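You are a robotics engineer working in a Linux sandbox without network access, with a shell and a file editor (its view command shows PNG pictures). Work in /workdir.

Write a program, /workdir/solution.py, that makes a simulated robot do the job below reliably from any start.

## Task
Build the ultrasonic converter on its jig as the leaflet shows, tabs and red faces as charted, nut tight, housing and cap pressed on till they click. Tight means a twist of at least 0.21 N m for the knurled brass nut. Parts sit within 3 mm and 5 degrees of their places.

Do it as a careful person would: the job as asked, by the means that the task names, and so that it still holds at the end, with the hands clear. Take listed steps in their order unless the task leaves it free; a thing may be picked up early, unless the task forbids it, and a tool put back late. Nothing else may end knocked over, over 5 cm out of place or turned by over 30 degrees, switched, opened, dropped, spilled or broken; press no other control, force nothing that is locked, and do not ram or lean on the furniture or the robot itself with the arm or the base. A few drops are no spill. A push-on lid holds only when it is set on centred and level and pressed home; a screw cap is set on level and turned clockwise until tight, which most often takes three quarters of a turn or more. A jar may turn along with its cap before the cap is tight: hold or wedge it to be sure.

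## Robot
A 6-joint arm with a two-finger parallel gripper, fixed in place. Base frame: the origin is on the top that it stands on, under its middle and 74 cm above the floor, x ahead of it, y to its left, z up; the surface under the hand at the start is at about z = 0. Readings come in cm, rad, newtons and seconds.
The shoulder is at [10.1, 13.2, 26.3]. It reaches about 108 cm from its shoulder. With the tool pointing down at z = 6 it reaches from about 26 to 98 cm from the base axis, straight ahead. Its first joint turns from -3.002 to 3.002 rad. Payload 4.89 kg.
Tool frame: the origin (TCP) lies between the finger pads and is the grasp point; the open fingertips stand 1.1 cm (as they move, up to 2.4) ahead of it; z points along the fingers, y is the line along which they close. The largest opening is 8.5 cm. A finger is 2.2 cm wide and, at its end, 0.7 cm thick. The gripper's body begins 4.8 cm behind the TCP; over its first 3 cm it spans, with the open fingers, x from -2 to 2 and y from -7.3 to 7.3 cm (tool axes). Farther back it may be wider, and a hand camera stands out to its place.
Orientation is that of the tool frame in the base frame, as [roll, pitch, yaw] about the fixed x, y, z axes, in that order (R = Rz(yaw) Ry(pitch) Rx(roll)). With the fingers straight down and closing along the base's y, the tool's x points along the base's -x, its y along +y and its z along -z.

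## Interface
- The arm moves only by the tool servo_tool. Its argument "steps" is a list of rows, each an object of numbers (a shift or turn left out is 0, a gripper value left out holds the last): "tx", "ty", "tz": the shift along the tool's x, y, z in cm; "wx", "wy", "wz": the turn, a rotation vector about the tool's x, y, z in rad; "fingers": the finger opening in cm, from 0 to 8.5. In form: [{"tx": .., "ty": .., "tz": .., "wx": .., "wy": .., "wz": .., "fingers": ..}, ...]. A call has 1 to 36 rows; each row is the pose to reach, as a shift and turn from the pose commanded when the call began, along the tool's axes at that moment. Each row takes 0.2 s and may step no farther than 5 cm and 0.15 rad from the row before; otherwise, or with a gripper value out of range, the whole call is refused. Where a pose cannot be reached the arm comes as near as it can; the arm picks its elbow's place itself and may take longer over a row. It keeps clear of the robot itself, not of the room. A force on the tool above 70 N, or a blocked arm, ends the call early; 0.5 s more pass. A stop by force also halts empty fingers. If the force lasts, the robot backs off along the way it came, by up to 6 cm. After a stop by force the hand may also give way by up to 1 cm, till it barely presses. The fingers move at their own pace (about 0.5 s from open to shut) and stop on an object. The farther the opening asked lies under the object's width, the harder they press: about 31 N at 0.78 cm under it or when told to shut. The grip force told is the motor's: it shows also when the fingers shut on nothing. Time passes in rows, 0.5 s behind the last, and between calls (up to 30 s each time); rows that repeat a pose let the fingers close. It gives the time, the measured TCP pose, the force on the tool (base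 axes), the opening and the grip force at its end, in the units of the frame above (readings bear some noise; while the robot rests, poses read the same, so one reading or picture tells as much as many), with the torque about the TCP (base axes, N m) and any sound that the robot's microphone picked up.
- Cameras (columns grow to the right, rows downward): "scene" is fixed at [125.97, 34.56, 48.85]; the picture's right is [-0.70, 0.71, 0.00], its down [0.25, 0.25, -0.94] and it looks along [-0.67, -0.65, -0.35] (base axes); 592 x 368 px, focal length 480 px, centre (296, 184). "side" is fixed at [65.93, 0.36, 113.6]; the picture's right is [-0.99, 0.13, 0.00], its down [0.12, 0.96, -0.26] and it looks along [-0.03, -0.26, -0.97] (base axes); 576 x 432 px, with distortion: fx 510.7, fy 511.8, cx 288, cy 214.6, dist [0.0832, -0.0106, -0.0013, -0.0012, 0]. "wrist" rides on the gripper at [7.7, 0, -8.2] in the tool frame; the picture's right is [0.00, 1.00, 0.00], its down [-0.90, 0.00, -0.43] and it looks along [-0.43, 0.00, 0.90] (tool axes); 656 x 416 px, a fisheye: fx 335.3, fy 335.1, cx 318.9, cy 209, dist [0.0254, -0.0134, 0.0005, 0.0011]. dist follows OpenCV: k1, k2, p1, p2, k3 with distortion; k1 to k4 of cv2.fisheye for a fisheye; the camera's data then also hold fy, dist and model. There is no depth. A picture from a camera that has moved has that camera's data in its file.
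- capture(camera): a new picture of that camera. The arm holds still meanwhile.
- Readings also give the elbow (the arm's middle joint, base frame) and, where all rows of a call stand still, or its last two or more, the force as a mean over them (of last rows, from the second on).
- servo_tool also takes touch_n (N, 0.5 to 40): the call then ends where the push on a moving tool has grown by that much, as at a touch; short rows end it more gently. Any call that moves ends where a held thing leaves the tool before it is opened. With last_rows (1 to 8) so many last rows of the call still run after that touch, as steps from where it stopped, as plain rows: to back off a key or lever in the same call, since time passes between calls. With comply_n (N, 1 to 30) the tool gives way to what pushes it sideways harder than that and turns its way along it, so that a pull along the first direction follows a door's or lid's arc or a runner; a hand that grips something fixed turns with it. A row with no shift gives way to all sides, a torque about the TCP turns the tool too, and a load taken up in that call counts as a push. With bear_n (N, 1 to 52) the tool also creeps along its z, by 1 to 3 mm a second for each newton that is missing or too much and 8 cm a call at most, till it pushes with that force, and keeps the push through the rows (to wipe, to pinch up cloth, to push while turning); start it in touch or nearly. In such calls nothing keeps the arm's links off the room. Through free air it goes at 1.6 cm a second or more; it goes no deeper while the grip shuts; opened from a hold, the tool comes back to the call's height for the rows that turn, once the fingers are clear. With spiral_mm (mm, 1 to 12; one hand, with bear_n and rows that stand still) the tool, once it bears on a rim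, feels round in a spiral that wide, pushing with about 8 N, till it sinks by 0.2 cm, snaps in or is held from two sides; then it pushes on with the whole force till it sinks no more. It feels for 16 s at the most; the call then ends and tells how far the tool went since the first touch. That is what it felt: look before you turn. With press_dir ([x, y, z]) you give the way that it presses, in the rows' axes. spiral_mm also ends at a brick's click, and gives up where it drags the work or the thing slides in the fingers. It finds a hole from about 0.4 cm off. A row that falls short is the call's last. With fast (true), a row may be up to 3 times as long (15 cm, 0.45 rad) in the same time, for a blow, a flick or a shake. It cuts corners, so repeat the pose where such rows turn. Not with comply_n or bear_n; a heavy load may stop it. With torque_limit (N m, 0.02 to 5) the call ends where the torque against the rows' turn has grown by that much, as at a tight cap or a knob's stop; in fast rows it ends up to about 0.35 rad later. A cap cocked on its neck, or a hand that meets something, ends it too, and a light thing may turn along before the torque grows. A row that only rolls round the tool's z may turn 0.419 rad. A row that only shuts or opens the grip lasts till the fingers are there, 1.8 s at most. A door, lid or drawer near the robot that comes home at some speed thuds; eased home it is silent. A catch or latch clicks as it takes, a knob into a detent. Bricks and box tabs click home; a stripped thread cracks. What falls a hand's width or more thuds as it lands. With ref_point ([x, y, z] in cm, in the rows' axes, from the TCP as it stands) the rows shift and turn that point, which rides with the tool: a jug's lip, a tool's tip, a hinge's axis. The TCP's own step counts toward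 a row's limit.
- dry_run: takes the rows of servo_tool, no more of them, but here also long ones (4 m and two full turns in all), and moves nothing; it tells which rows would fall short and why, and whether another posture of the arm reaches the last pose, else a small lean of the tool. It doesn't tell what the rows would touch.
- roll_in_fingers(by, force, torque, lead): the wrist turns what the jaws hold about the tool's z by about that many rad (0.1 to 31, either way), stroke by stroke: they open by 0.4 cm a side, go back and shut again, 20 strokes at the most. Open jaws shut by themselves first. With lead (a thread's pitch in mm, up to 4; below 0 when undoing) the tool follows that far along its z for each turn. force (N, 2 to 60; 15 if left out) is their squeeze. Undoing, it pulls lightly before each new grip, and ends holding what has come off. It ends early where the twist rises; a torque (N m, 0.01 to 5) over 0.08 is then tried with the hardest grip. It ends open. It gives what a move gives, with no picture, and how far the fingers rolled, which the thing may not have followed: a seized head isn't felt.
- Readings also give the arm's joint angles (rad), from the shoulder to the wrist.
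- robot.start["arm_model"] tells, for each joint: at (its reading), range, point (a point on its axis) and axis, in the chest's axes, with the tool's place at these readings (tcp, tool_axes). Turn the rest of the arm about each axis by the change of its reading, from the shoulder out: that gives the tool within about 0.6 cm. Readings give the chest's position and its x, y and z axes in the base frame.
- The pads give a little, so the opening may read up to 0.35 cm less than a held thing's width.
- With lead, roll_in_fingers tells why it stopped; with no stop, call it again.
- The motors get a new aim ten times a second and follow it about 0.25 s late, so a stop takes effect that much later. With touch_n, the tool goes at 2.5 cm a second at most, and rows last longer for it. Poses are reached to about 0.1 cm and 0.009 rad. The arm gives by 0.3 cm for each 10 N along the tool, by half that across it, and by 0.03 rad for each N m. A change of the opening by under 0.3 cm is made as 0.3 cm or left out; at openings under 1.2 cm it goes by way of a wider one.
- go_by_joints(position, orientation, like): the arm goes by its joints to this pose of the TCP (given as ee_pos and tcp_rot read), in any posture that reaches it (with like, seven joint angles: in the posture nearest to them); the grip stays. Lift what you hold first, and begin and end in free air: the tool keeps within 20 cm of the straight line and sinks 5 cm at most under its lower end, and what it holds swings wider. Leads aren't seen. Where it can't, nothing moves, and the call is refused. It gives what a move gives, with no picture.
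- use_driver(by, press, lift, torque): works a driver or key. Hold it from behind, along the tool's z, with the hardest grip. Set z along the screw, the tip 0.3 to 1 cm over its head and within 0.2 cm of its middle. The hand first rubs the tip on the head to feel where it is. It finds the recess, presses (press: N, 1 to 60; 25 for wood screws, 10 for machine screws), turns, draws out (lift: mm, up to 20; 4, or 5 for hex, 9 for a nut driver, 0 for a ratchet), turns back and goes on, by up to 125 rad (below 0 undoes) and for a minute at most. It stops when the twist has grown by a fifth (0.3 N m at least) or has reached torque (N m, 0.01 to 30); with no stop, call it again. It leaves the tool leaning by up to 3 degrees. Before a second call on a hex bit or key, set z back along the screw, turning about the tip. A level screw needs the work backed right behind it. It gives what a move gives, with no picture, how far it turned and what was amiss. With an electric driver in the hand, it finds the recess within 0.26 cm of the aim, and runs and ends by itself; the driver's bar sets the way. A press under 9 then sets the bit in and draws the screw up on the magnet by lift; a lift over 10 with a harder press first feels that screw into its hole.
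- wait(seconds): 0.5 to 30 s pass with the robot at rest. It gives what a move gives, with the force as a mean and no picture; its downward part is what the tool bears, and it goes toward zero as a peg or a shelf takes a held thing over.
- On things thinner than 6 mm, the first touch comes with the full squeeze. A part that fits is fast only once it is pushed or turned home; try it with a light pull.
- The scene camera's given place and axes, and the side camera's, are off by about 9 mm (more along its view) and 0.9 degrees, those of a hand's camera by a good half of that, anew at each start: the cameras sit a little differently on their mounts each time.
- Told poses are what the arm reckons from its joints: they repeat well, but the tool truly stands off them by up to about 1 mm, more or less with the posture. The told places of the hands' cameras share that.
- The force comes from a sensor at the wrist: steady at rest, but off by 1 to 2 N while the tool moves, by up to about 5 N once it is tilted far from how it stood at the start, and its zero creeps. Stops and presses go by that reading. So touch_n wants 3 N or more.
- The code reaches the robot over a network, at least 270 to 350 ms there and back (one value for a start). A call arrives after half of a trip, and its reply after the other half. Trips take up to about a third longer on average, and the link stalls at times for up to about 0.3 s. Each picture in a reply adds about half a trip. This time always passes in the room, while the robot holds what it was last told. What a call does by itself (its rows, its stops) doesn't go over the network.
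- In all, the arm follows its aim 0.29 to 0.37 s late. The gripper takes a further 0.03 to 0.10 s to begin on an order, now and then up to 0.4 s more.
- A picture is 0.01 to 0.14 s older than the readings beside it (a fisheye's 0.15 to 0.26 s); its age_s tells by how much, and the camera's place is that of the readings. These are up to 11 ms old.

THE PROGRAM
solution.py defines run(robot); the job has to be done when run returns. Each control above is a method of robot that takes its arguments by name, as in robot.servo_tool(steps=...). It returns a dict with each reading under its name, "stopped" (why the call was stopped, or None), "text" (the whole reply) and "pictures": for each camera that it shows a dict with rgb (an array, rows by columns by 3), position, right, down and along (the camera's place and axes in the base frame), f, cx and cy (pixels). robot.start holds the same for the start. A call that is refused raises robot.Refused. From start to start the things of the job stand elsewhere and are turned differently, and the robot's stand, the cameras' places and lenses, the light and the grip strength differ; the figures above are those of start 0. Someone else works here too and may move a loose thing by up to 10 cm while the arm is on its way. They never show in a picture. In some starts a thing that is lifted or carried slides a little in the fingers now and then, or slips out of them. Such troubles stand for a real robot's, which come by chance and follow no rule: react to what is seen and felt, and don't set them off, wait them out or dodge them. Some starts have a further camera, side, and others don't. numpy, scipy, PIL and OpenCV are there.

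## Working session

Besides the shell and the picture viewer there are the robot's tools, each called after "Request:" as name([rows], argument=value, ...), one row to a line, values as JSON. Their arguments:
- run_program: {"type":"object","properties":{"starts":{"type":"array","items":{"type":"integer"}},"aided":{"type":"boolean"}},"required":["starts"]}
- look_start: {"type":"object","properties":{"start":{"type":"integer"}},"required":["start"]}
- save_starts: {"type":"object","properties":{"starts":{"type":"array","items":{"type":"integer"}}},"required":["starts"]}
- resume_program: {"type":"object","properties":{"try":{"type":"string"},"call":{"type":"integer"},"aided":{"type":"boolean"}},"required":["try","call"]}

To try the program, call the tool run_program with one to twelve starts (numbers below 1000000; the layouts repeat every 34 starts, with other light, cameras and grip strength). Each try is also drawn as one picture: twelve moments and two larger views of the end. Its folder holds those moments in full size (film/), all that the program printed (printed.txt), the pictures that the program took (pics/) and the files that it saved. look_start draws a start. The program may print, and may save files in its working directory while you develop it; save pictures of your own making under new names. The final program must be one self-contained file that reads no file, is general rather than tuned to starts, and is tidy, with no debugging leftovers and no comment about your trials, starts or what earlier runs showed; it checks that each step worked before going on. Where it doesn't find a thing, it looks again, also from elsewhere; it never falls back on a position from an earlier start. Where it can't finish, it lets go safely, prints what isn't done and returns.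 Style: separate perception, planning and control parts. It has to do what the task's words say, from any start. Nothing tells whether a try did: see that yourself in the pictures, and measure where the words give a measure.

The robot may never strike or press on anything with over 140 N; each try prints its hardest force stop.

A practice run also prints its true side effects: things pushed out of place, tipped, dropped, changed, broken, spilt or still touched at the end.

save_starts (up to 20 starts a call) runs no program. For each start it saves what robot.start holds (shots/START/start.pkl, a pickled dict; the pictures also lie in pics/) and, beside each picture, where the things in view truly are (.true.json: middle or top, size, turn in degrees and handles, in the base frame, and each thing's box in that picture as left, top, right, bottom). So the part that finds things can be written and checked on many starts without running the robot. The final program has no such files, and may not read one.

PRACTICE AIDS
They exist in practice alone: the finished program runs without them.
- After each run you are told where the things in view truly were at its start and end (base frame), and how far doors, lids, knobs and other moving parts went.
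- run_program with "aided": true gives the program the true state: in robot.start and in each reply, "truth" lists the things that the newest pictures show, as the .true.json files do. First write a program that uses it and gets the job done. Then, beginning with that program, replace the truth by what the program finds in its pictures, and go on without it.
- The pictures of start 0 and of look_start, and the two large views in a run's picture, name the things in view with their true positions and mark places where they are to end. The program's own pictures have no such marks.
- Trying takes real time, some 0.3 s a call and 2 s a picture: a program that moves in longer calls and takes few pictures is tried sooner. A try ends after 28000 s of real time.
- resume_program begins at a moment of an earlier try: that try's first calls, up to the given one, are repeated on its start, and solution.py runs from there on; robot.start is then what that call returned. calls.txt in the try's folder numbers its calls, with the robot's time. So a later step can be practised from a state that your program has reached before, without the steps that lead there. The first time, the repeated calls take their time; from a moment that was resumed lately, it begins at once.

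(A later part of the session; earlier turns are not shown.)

View /workdir/dev/faces39.png

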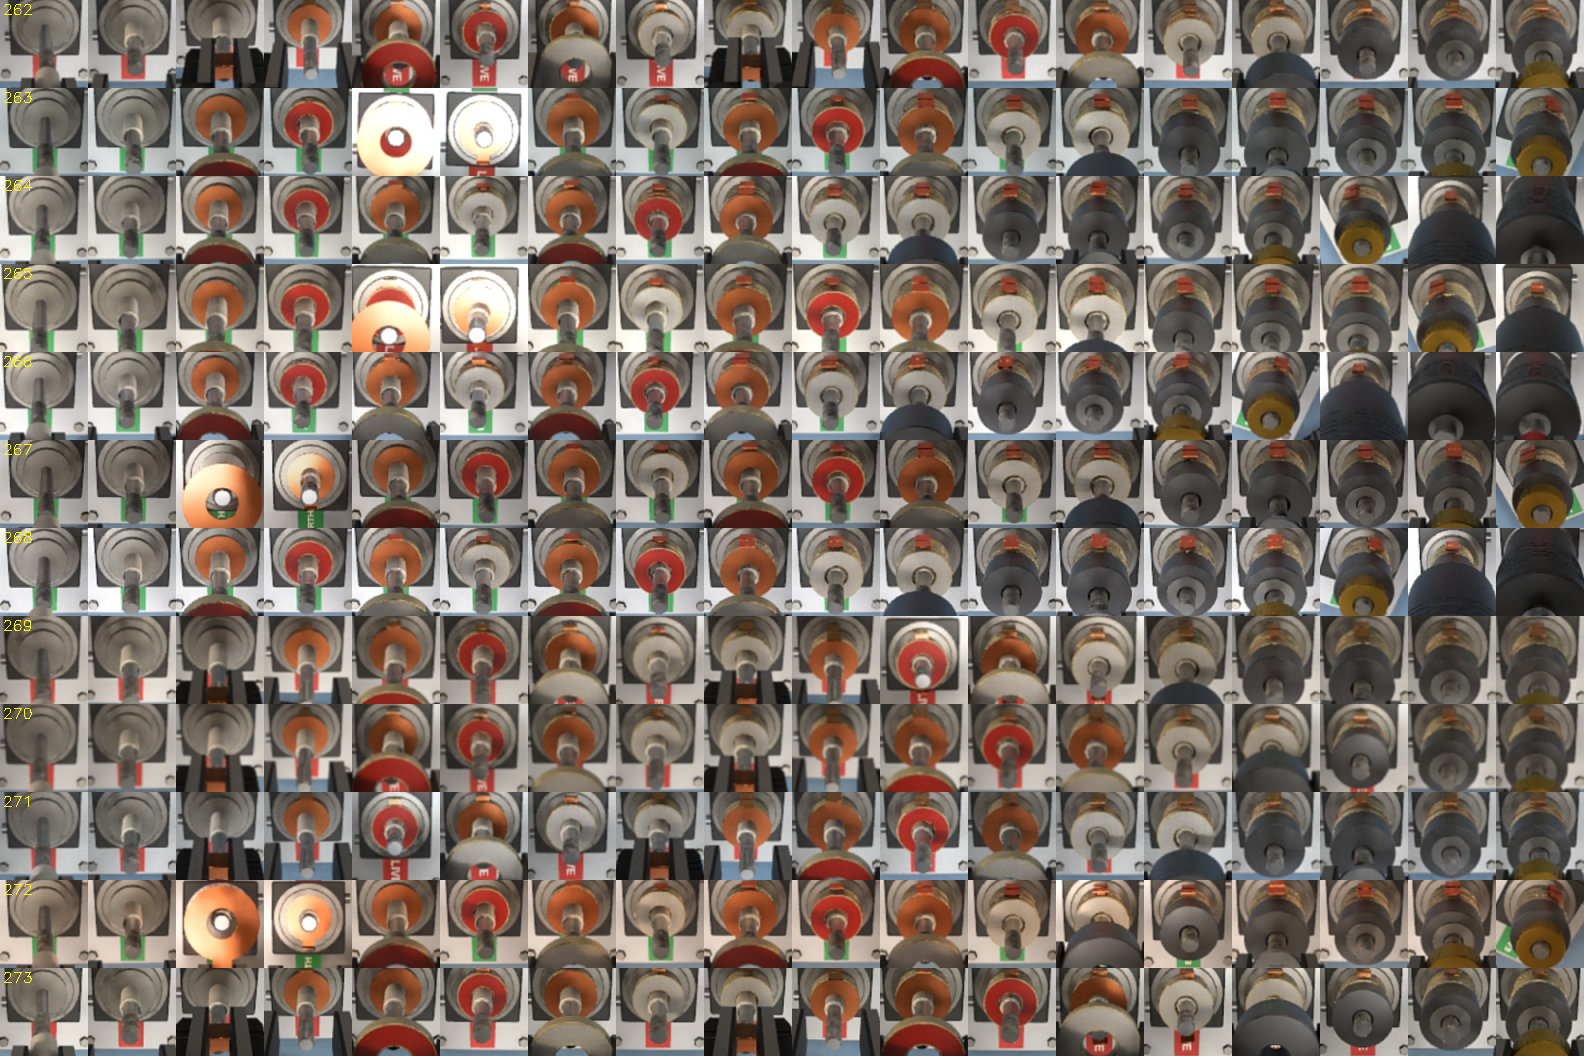

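View /workdir/dev/s268.png

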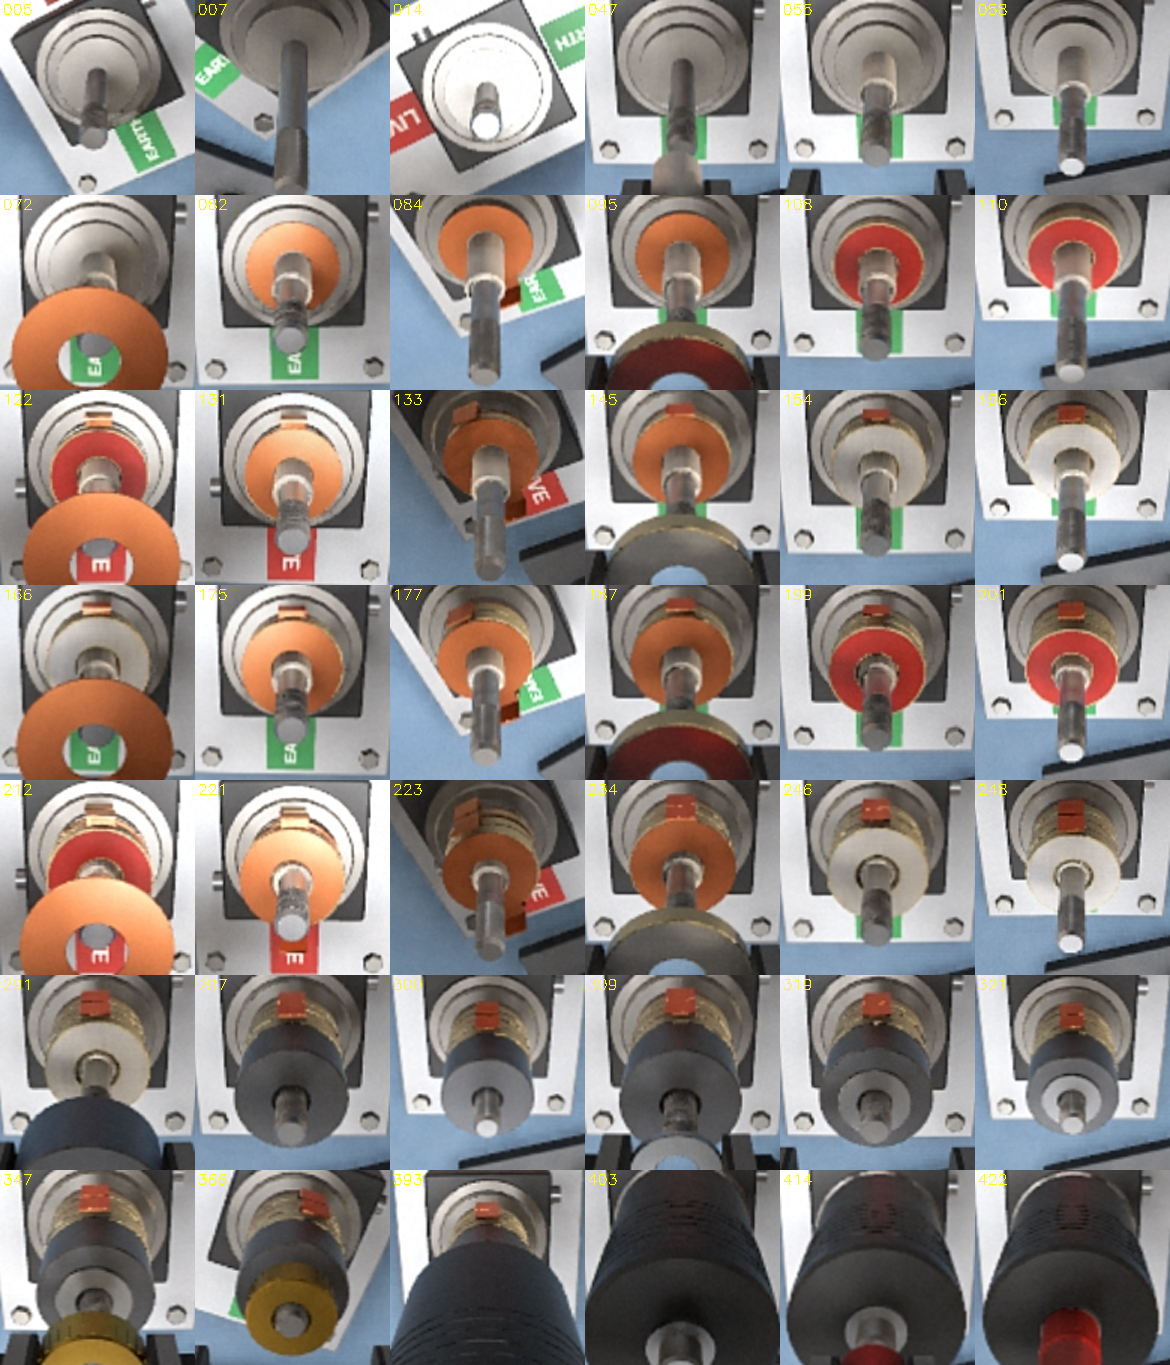

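View /workdir/dev/s271.png

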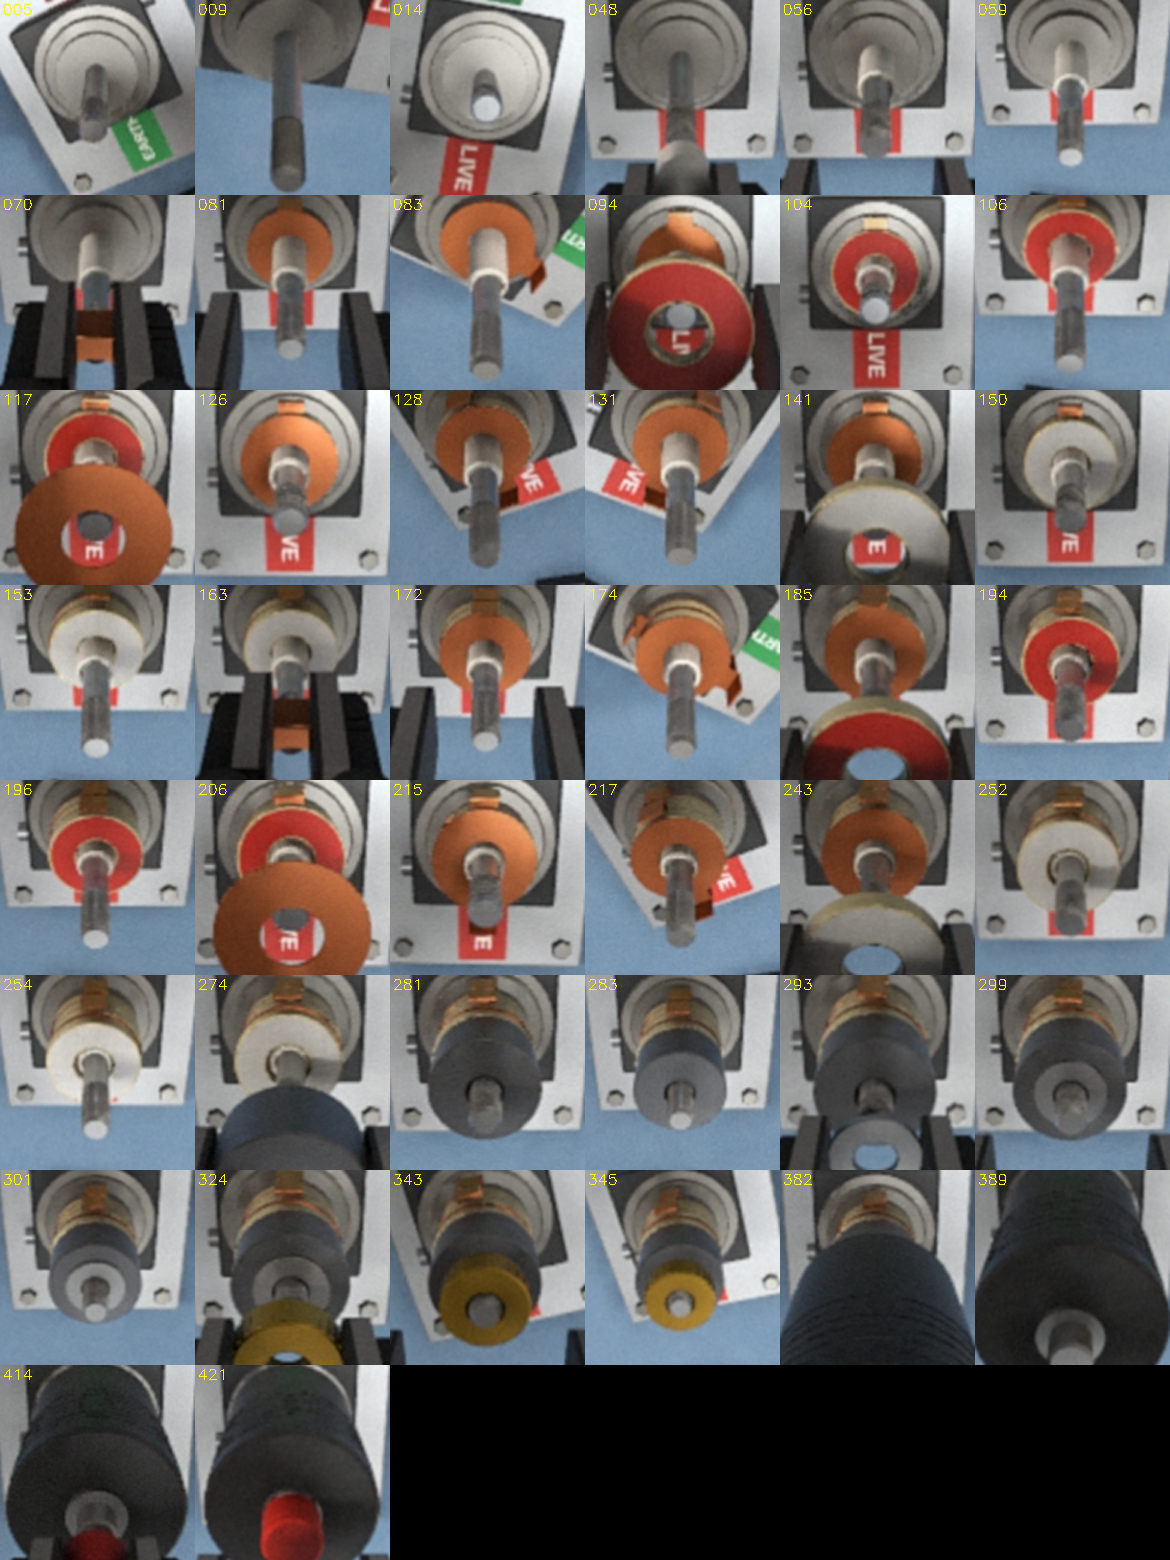

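View /workdir/dev/s273.png

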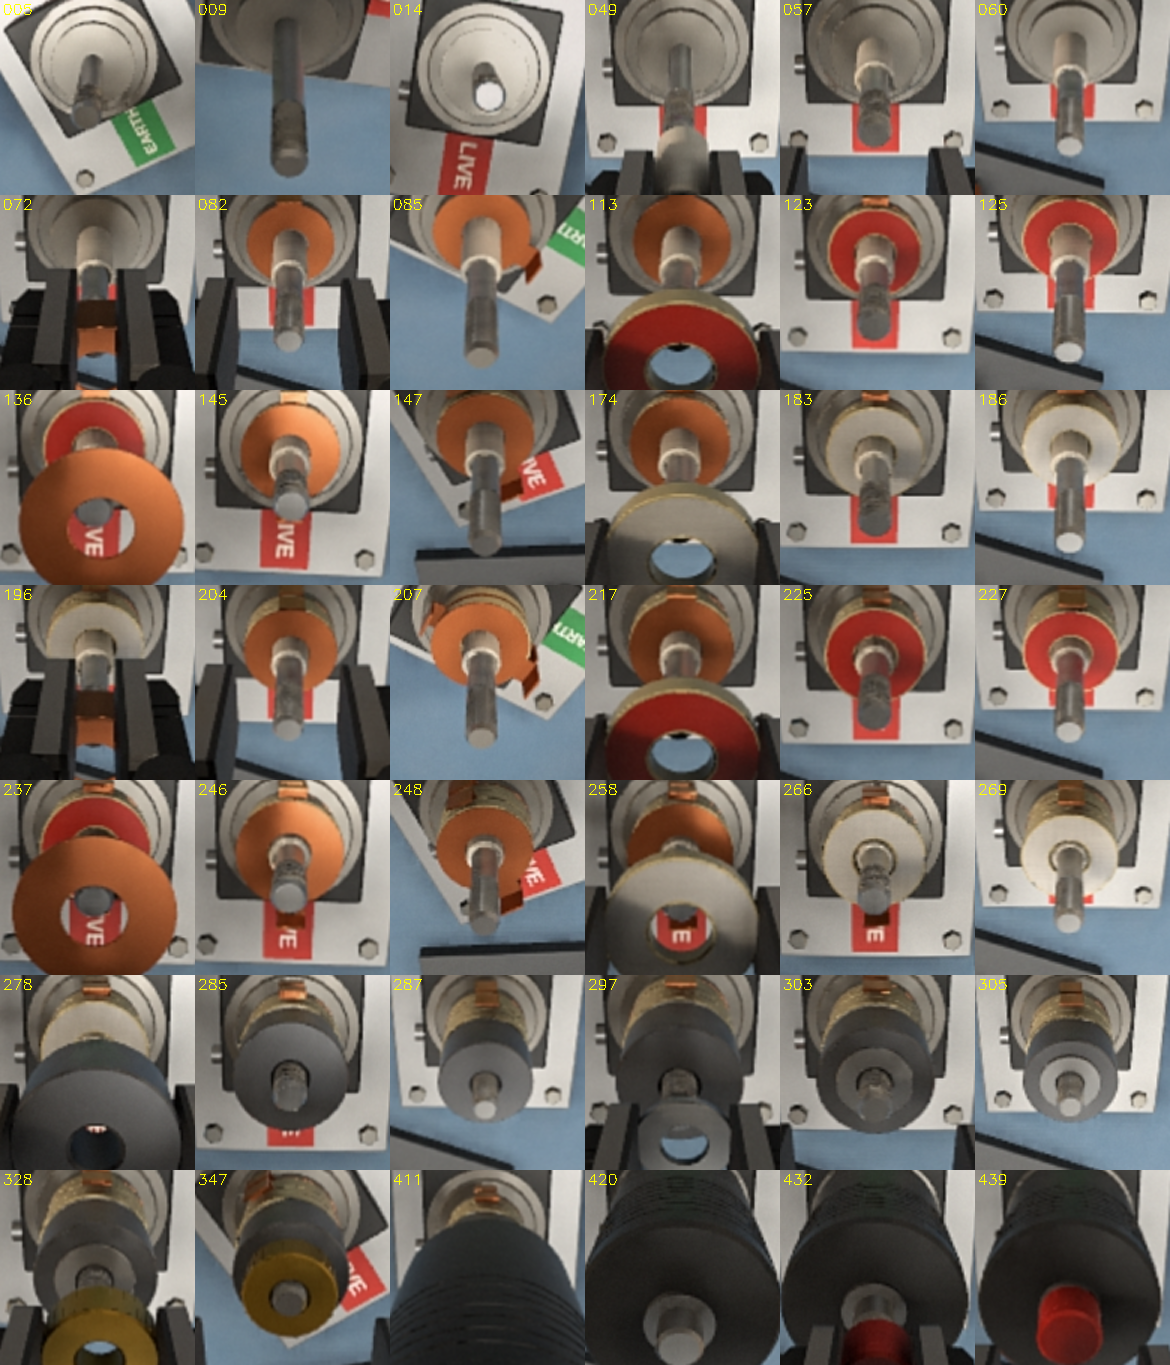

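```bash
cd /workdir/dev; cat charts.py; echo ----; grep -n "roll_in" ../runs/039_start262/calls.txt | head; tail -25 ../runs/039_start262/calls.txt | cut -c1-260; echo; sed -n 1,110p src/p_control.py
```

```text
import sys, glob, json, os, cv2, numpy as np
from sol import *
def mk(f):
    d=json.load(open(f)); d['rgb']=cv2.imread(f[:-5]+'.png')[...,::-1]; return d
def tile(s,x,y,yaw):
    run=glob.glob('/workdir/runs/*_start%d'%s)[-1]
    files=sorted(glob.glob(run+'/pics/*_wrist.json'))
    jig=Pose.level([x,y,0],np.radians(yaw))
    cards=find_cards([View(mk(f)) for f in files[:16]],jig)
    card=max(cards,key=lambda c:jig.into(c.p)[0]); face=card@Pose(np.zeros(3),turn([-CARD[2],0,0]))
    u,v=np.meshgrid(np.linspace(-21,21,390),np.linspace(29,0,270))
    P=face.out(np.stack([u,0*u,v],-1)); T=face.out(grid([0,10,19],0,[2,12,24]))
    best=None
    for f in files:
        d=json.load(open(f)); R=np.array([d['right'],d['down'],d['along']]); c=(T-d['position'])@R.T
        if (c[:,2]<=1).any(): continue
        px=cv2.fisheye.projectPoints(c[None],np.zeros(3),np.zeros(3),np.array([[d['f'],0,d['cx']],[0,d['fy'],d['cy']],[0,0,1]]),np.array(d['dist']))[0][0]
        ok=((px[:,0]>0)&(px[:,0]<655)&(px[:,1]>0)&(px[:,1]<330)).mean()
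        sc=ok**4*cv2.contourArea(cv2.convexHull(px.astype(np.float32)))
        if best is None or sc>best[0]: best=(sc,f)
    d=mk(best[1]); R=np.array([d['right'],d['down'],d['along']]); c=(P.reshape(-1,3)-d['position'])@R.T
    px=cv2.fisheye.projectPoints(c[None],np.zeros(3),np.zeros(3),np.array([[d['f'],0,d['cx']],[0,d['fy'],d['cy']],[0,0,1]]),np.array(d['dist']))[0][0].reshape(270,390,2).astype(np.float32)
    t=cv2.remap(np.ascontiguousarray(d['rgb'][...,::-1]),px[...,0],px[...,1],cv2.INTER_CUBIC)
    cv2.putText(t,str(s),(2,264),0,0.6,(255,0,255),2); return t
S={240:(27.5,-49,-90),241:(51,-27.5,180),242:(27.5,-54,-90),243:(51,-27.5,180),244:(27.5,-49,-90),245:(15.2,54.1,45),246:(17.5,-54,-90),247:(27.5,-54,-90),248:(27.5,-49,-90),249:(55.5,16.6,-135),250:(51,-27.5,180)}
ts=[]
for s,a in S.items():
    try: ts.append(tile(s,*a))
    except Exception as e: print(s,repr(e)[:100])
while len(ts)%4: ts.append(np.zeros_like(ts[0]))
cv2.imwrite('charts.png',np.vstack([np.hstack(ts[i:i+4]) for i in range(0,len(ts),4)]))
----
263:263 687.6 s roll_in_fingers
265:265 742.6 s roll_in_fingers
267:267 797.8 s roll_in_fingers
269:269 813.9 s roll_in_fingers
340 985.4 s capture
341 988.0 s servo_tool
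342 991.4 s servo_tool
343 992.8 s servo_tool
344 994.6 s servo_tool
345 996.8 s servo_tool
346 998.9 s servo_tool
347 999.2 s capture
348 1002.5 s servo_tool
349 1005.5 s servo_tool
350 1007.5 s servo_tool
351 1009.9 s servo_tool
352 1012.7 s servo_tool
353 1014.5 s servo_tool
354 1014.8 s capture
355 1017.0 s servo_tool
356 1019.8 s servo_tool
357 1023.2 s servo_tool
358 1024.6 s servo_tool
359 1026.4 s servo_tool
360 1028.2 s servo_tool
361 1028.6 s capture
362 1030.4 s servo_tool
363 1030.7 s capture
364 1034.7 s servo_tool

# ----------------------------------------------------------------------------
# Control
# ----------------------------------------------------------------------------

GIVE = 0.03     # of the arm, in cm for each N along the tool
NUDGES = [np.zeros(3)] + [size * heading(k * 2 * np.pi / 6 + offset)
                          for size, offset in ((0.08, 0.0), (0.16, 0.5)) for k in (0, 3, 1, 4, 2, 5)]


class Hand:
    """Turns poses in the base frame into the robot's calls, and keeps its last readings."""

    def __init__(self, robot):
        self.robot = robot
        self.clicks = 0
        self._note(robot.start)

    def _note(self, reply):
        self.reply = reply
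        self.pose = Pose(np.array(reply["ee_pos"], float), Rotation.from_euler("xyz", reply["tcp_rot"]).as_matrix())
        self.joints = np.delete(reply["joint angles"], 2)
        self.opening = reply["grip_width"]
        self.clicks += any(sound in str(reply.get("heard")) for sound in ("snap", "click"))
        stopped = reply.get("stopped")
        if stopped and "left the tool" in stopped:
            raise Dropped("it slipped out of the fingers")
        return stopped

    def _rows(self, poses):
        rows = []
        for pose in poses:
            step = self.pose.inverse() @ pose
            values = np.r_[step.p, Rotation.from_matrix(step.R).as_rotvec()]
            rows.append(dict(zip(("tx", "ty", "tz", "wx", "wy", "wz"), map(float, values))))
        return rows

    def follow(self, poses, opening=None, **options):
        """Go through the poses; tells whether the hand got to the last one unhindered."""
        poses = list(poses)
        while poses:
            poses = line(self.pose, poses[0], 4.9, 0.147)[:-1] + poses
            count = next((i for i, pose in enumerate(poses[:34]) if self.pose.angle_to(pose) > 2.8), 34)
            batch, poses = poses[:count], poses[count:]
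            rows = self._rows(batch + batch[-1:])
            if opening is not None:
                rows[0]["fingers"] = float(np.clip(opening, 0, 8.5))
            if (self._note(self.robot.servo_tool(steps=rows, **options))
                    or np.linalg.norm(self.pose.p - batch[-1].p) > 1.0 or self.pose.angle_to(batch[-1]) > 0.06):
                return False
        return True

    def straight(self, goal, step=3.0, **options):
        return self.follow(line(self.pose, goal, step), **options)

    def shift(self, by, step=3.0, **options):
        return self.straight(self.pose.shifted(by), step, **options)

    def feel_down(self, goal, step, touch, slack=0.15, ceiling=np.inf):
        """Lower the hand to a pose; where it snags below the ceiling, ease off and try again a little to the side.

        Gives the sideways shift with which it got there, or None."""
        for nudge in NUDGES:
            aim = goal.shifted(nudge)
            if nudge.any():
                self.shift(0.3 * UP)
                self.straight(aim.shifted((self.pose.p[2] - aim.p[2]) * UP))
            if self.straight(aim, step, touch_n=touch) or self.pose.p[2] - goal.p[2] < slack:
                return nudge
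            if self.pose.p[2] > ceiling:
                break
        return None

    def fingers(self, opening):
        self._note(self.robot.servo_tool(steps=[{"fingers": float(np.clip(opening, 0, 8.5))}] * 3))

    def pinch(self, width):
        """Shut the fingers by steps on a thin thing, their tips bearing on the ground so that they don't ride over it.

        Tells whether it has bedded in the pads; else it would spring out when lifted."""
        self.fingers(width + 0.35)
        self.shift(-0.5 * UP, 0.08, touch_n=3)
        for opening in (width + 0.35, width - 0.03, width - 0.36):
            self._note(self.robot.servo_tool(steps=[{"fingers": opening}] * 3, bear_n=9))
        return width - 0.3 < self.opening < width - 0.11

    def holds(self, width):
        return self.reply["grip_force"] > 5 and abs(self.opening - width) < 0.55

    def press_home(self, forces):
        """Push along the fingers, harder each time, till something clicks; tells whether it did."""
        clicks = self.clicks
        for force in forces:
            self._note(self.robot.servo_tool(steps=[{"tz": 0.0}] * 12, bear_n=force))
            self._note(self.robot.servo_tool(steps=[{"tz": -GIVE * abs(self.reply["contact_force"][2])}] * 2))
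            if self.clicks > clicks:
                return True
        return False

    def screw(self, by, torque, lead):
        """Turn a nut in the fingers; tells whether the twist rose to the torque."""
        stopped = self._note(self.robot.roll_in_fingers(by=by, force=20, torque=torque, lead=lead))
        return "twist" in (stopped or "")

    def picture(self):
        return self.robot.capture(camera="wrist")["pictures"]["wrist"]
```

```bash
cd /workdir/dev; export OMP_NUM_THREADS=1; sed -i 's/^S=.*/S={262:(22.5,-54,-90),263:(51,-27.5,180),264:(51,-27.5,180),265:(51,-7.5,180),266:(27.5,41,-90),267:(27.5,51,-90),268:(51,-27.5,180),269:(27.5,-49,-90),270:(17.5,-54,-90),271:(22.5,-49,-90),272:(51,-27.5,180),273:(27.5,-39,-90)}/' charts.py; timeout 550 python charts.py; cat chk.py; python chk.py 038 2>&1 | tail -40
```

```text
from lib import *
for run in sys.argv[1:]:
    L=load(run); rolls=[(k,d) for n,k,d,t in L if n=='roll_in_fingers']
    snd=[(t.split(':')[0],d['heard']) for n,k,d,t in L if d.get('heard') and 'thud' not in str(d['heard'])]
    F=max(np.linalg.norm(d['contact_force']) for n,k,d,t in L if 'contact_force' in d)
    print(run[4:],len(rolls),(rolls[-1][1]['stopped'] or '')[:110] if rolls else '',snd,'Fmax %.0f'%F,'end z',[d for n,k,d,t in L if 'ee_pos' in d][-1]['ee_pos'][2])
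    if run==sys.argv[1]: print(rolls[-1][1]['text'][:900])
    del L
Traceback (most recent call last):
  File "/workdir/dev/chk.py", line 3, in <module>
    L=load(run); rolls=[(k,d) for n,k,d,t in L if n=='roll_in_fingers']
  File "/workdir/dev/lib.py", line 5, in load
    def load(d): return pickle.load(open((d if d[0]=='/' else '/workdir/runs/'+d)+'/log.pkl','rb'))
                                    ~~~~^^^^^^^^^^^^^^^^^^^^^^^^^^^^^^^^^^^^^^^^^^^^^^^^^^^^^^^^^^
FileNotFoundError: [Errno 2] No such file or directory: '/workdir/runs/038/log.pkl'
```

View /workdir/dev/charts.png

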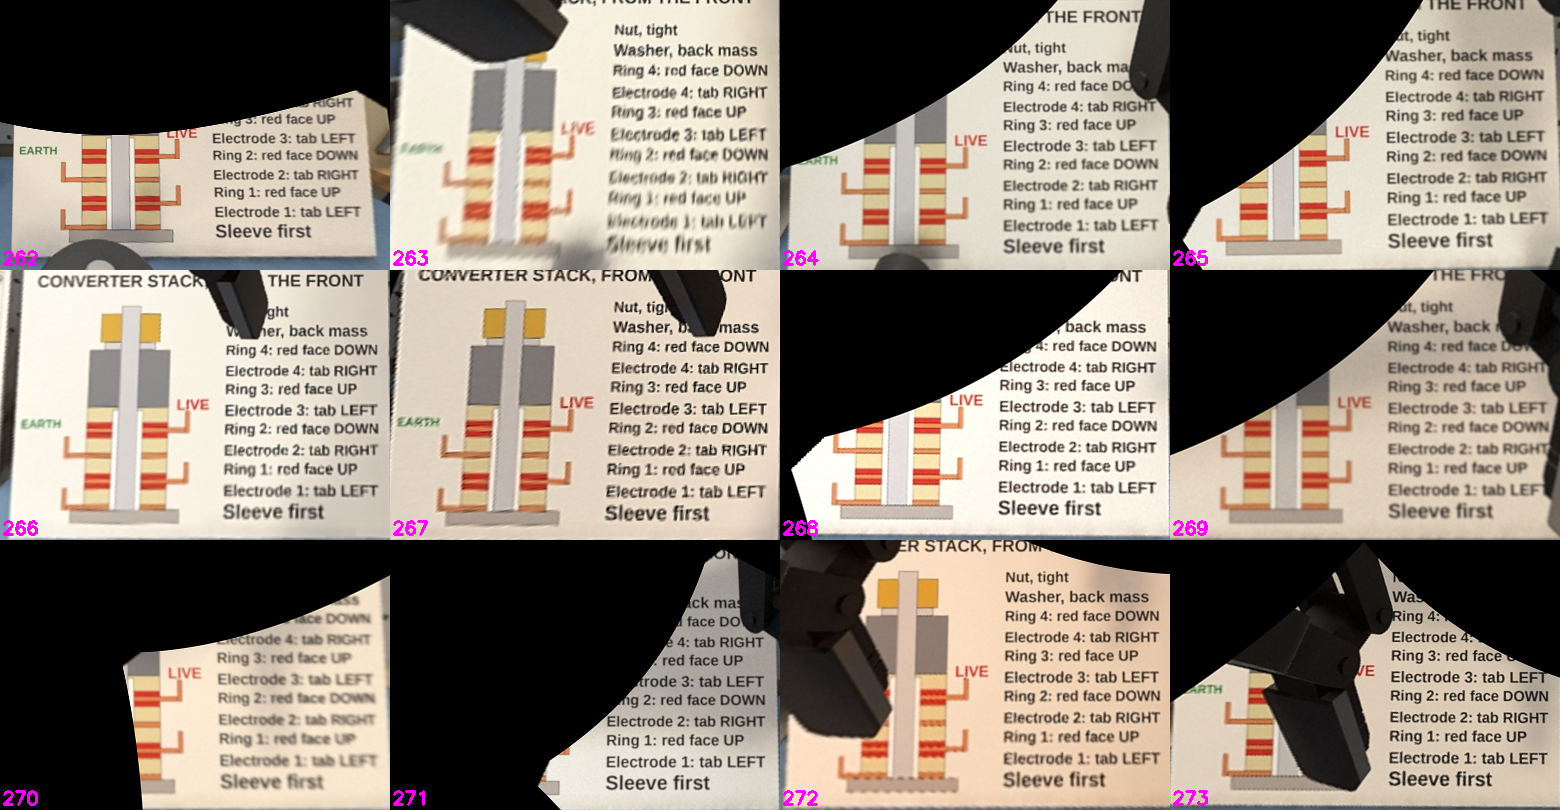

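View /workdir/runs/039_start265/film.png

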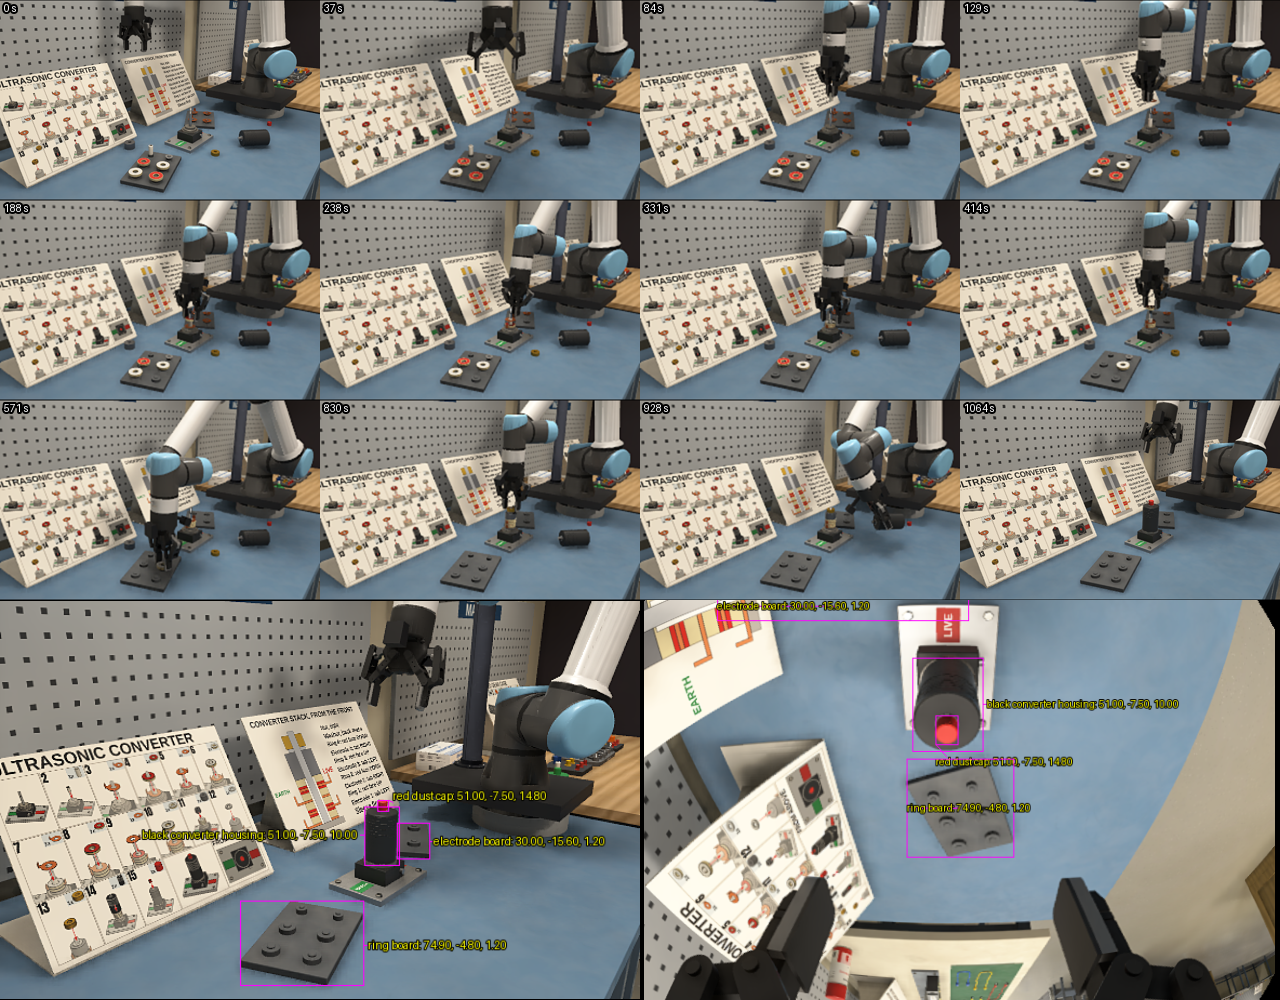

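```bash
cd /workdir/dev; export OMP_NUM_THREADS=1; diff -r src src_038 && echo "src unchanged since logged run"; timeout 560 python chk.py $(cd ../runs; ls -d 038_*) 2>&1 | cut -c1-420; cmp sol.py ../solution.py && echo "solution.py is the plain file"; for d in ../runs/039_*; do cmp $d/solution.py ../solution.py; done; cat ../runs/039_*/printed.txt | grep -c slipped; grep -l slipped ../runs/039_*/printed.txt | wc -l; python -m pyflakes ../solution.py 2>&1 | head
```

```text
src unchanged since logged run
start252 4 the twist at the wrist rose to the torque asked for [('housing', 'snap'), ('cap', 'snap')] Fmax 28 end z 32.52
time_s: 749.1
ee_pos: [27.52, -48.98, 14.06]
tcp_rot: [3.142, -0.004, 2.115]
contact_force: [-0.6, -0.4, 0.2]
mean force: [-0.14, -0.25, 0.02]
wrist_torque: [0.02, -0.11, 0.02]
grip_width: 4.15
grip_force: 0.1
joint angles: [-1.41, 0.346, 0.0, 2.019, 2.361, 1.573, -0.384]
elbow: [9.0, -14.1, 66.29]
chest position: [0.0, 0.0, 26.28]
chest axes: [[1.0, 0.0, 0.0], [0.0, 1.0, 0.0], [0.0, 0.0, 1.0]]
fingers rolled: 0.454
strokes: 2
stopped: the twist at the wrist rose to the torque asked for
start253 4 the twist at the wrist rose to the torque asked for [('housing', 'snap'), ('cap', 'snap')] Fmax 29 end z 32.53
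start254 4 the twist at the wrist rose to the torque asked for [('housing', 'snap'), ('cap', 'snap')] Fmax 31 end z 32.53
start255 4 the twist at the wrist rose to the torque asked for [('housing', 'snap'), ('cap', 'snap')] Fmax 30 end z 32.49
start256 4 the twist at the wrist rose to the torque asked for [('housing', 'snap'), ('cap', 'snap')] Fmax 18 end z 32.56
start257 4 the twist at the wrist rose to the torque asked for [('housing', 'snap'), ('cap', 'snap')] Fmax 21 end z 32.59
start258 4 the twist at the wrist rose to the torque asked for [('housing', 'snap'), ('cap', 'snap')] Fmax 29 end z 32.51
start259 4 the twist at the wrist rose to the torque asked for [('housing', 'snap'), ('cap', 'snap')] Fmax 23 end z 32.55
start260 4 the twist at the wrist rose to the torque asked for [('housing', 'snap'), ('cap', 'snap')] Fmax 16 end z 32.6
start261 4 the twist at the wrist rose to the torque asked for [('housing', 'snap'), ('cap', 'snap')] Fmax 17 end z 32.51
start285 4 the twist at the wrist rose to the torque asked for [('housing', 'snap'), ('cap', 'snap')] Fmax 21 end z 32.53
start319 4 the twist at the wrist rose to the torque asked for [('housing', 'snap'), ('cap', 'snap')] Fmax 19 end z 32.49
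solution.py is the plain file
12
7
python3.13: No module named pyflakes
```

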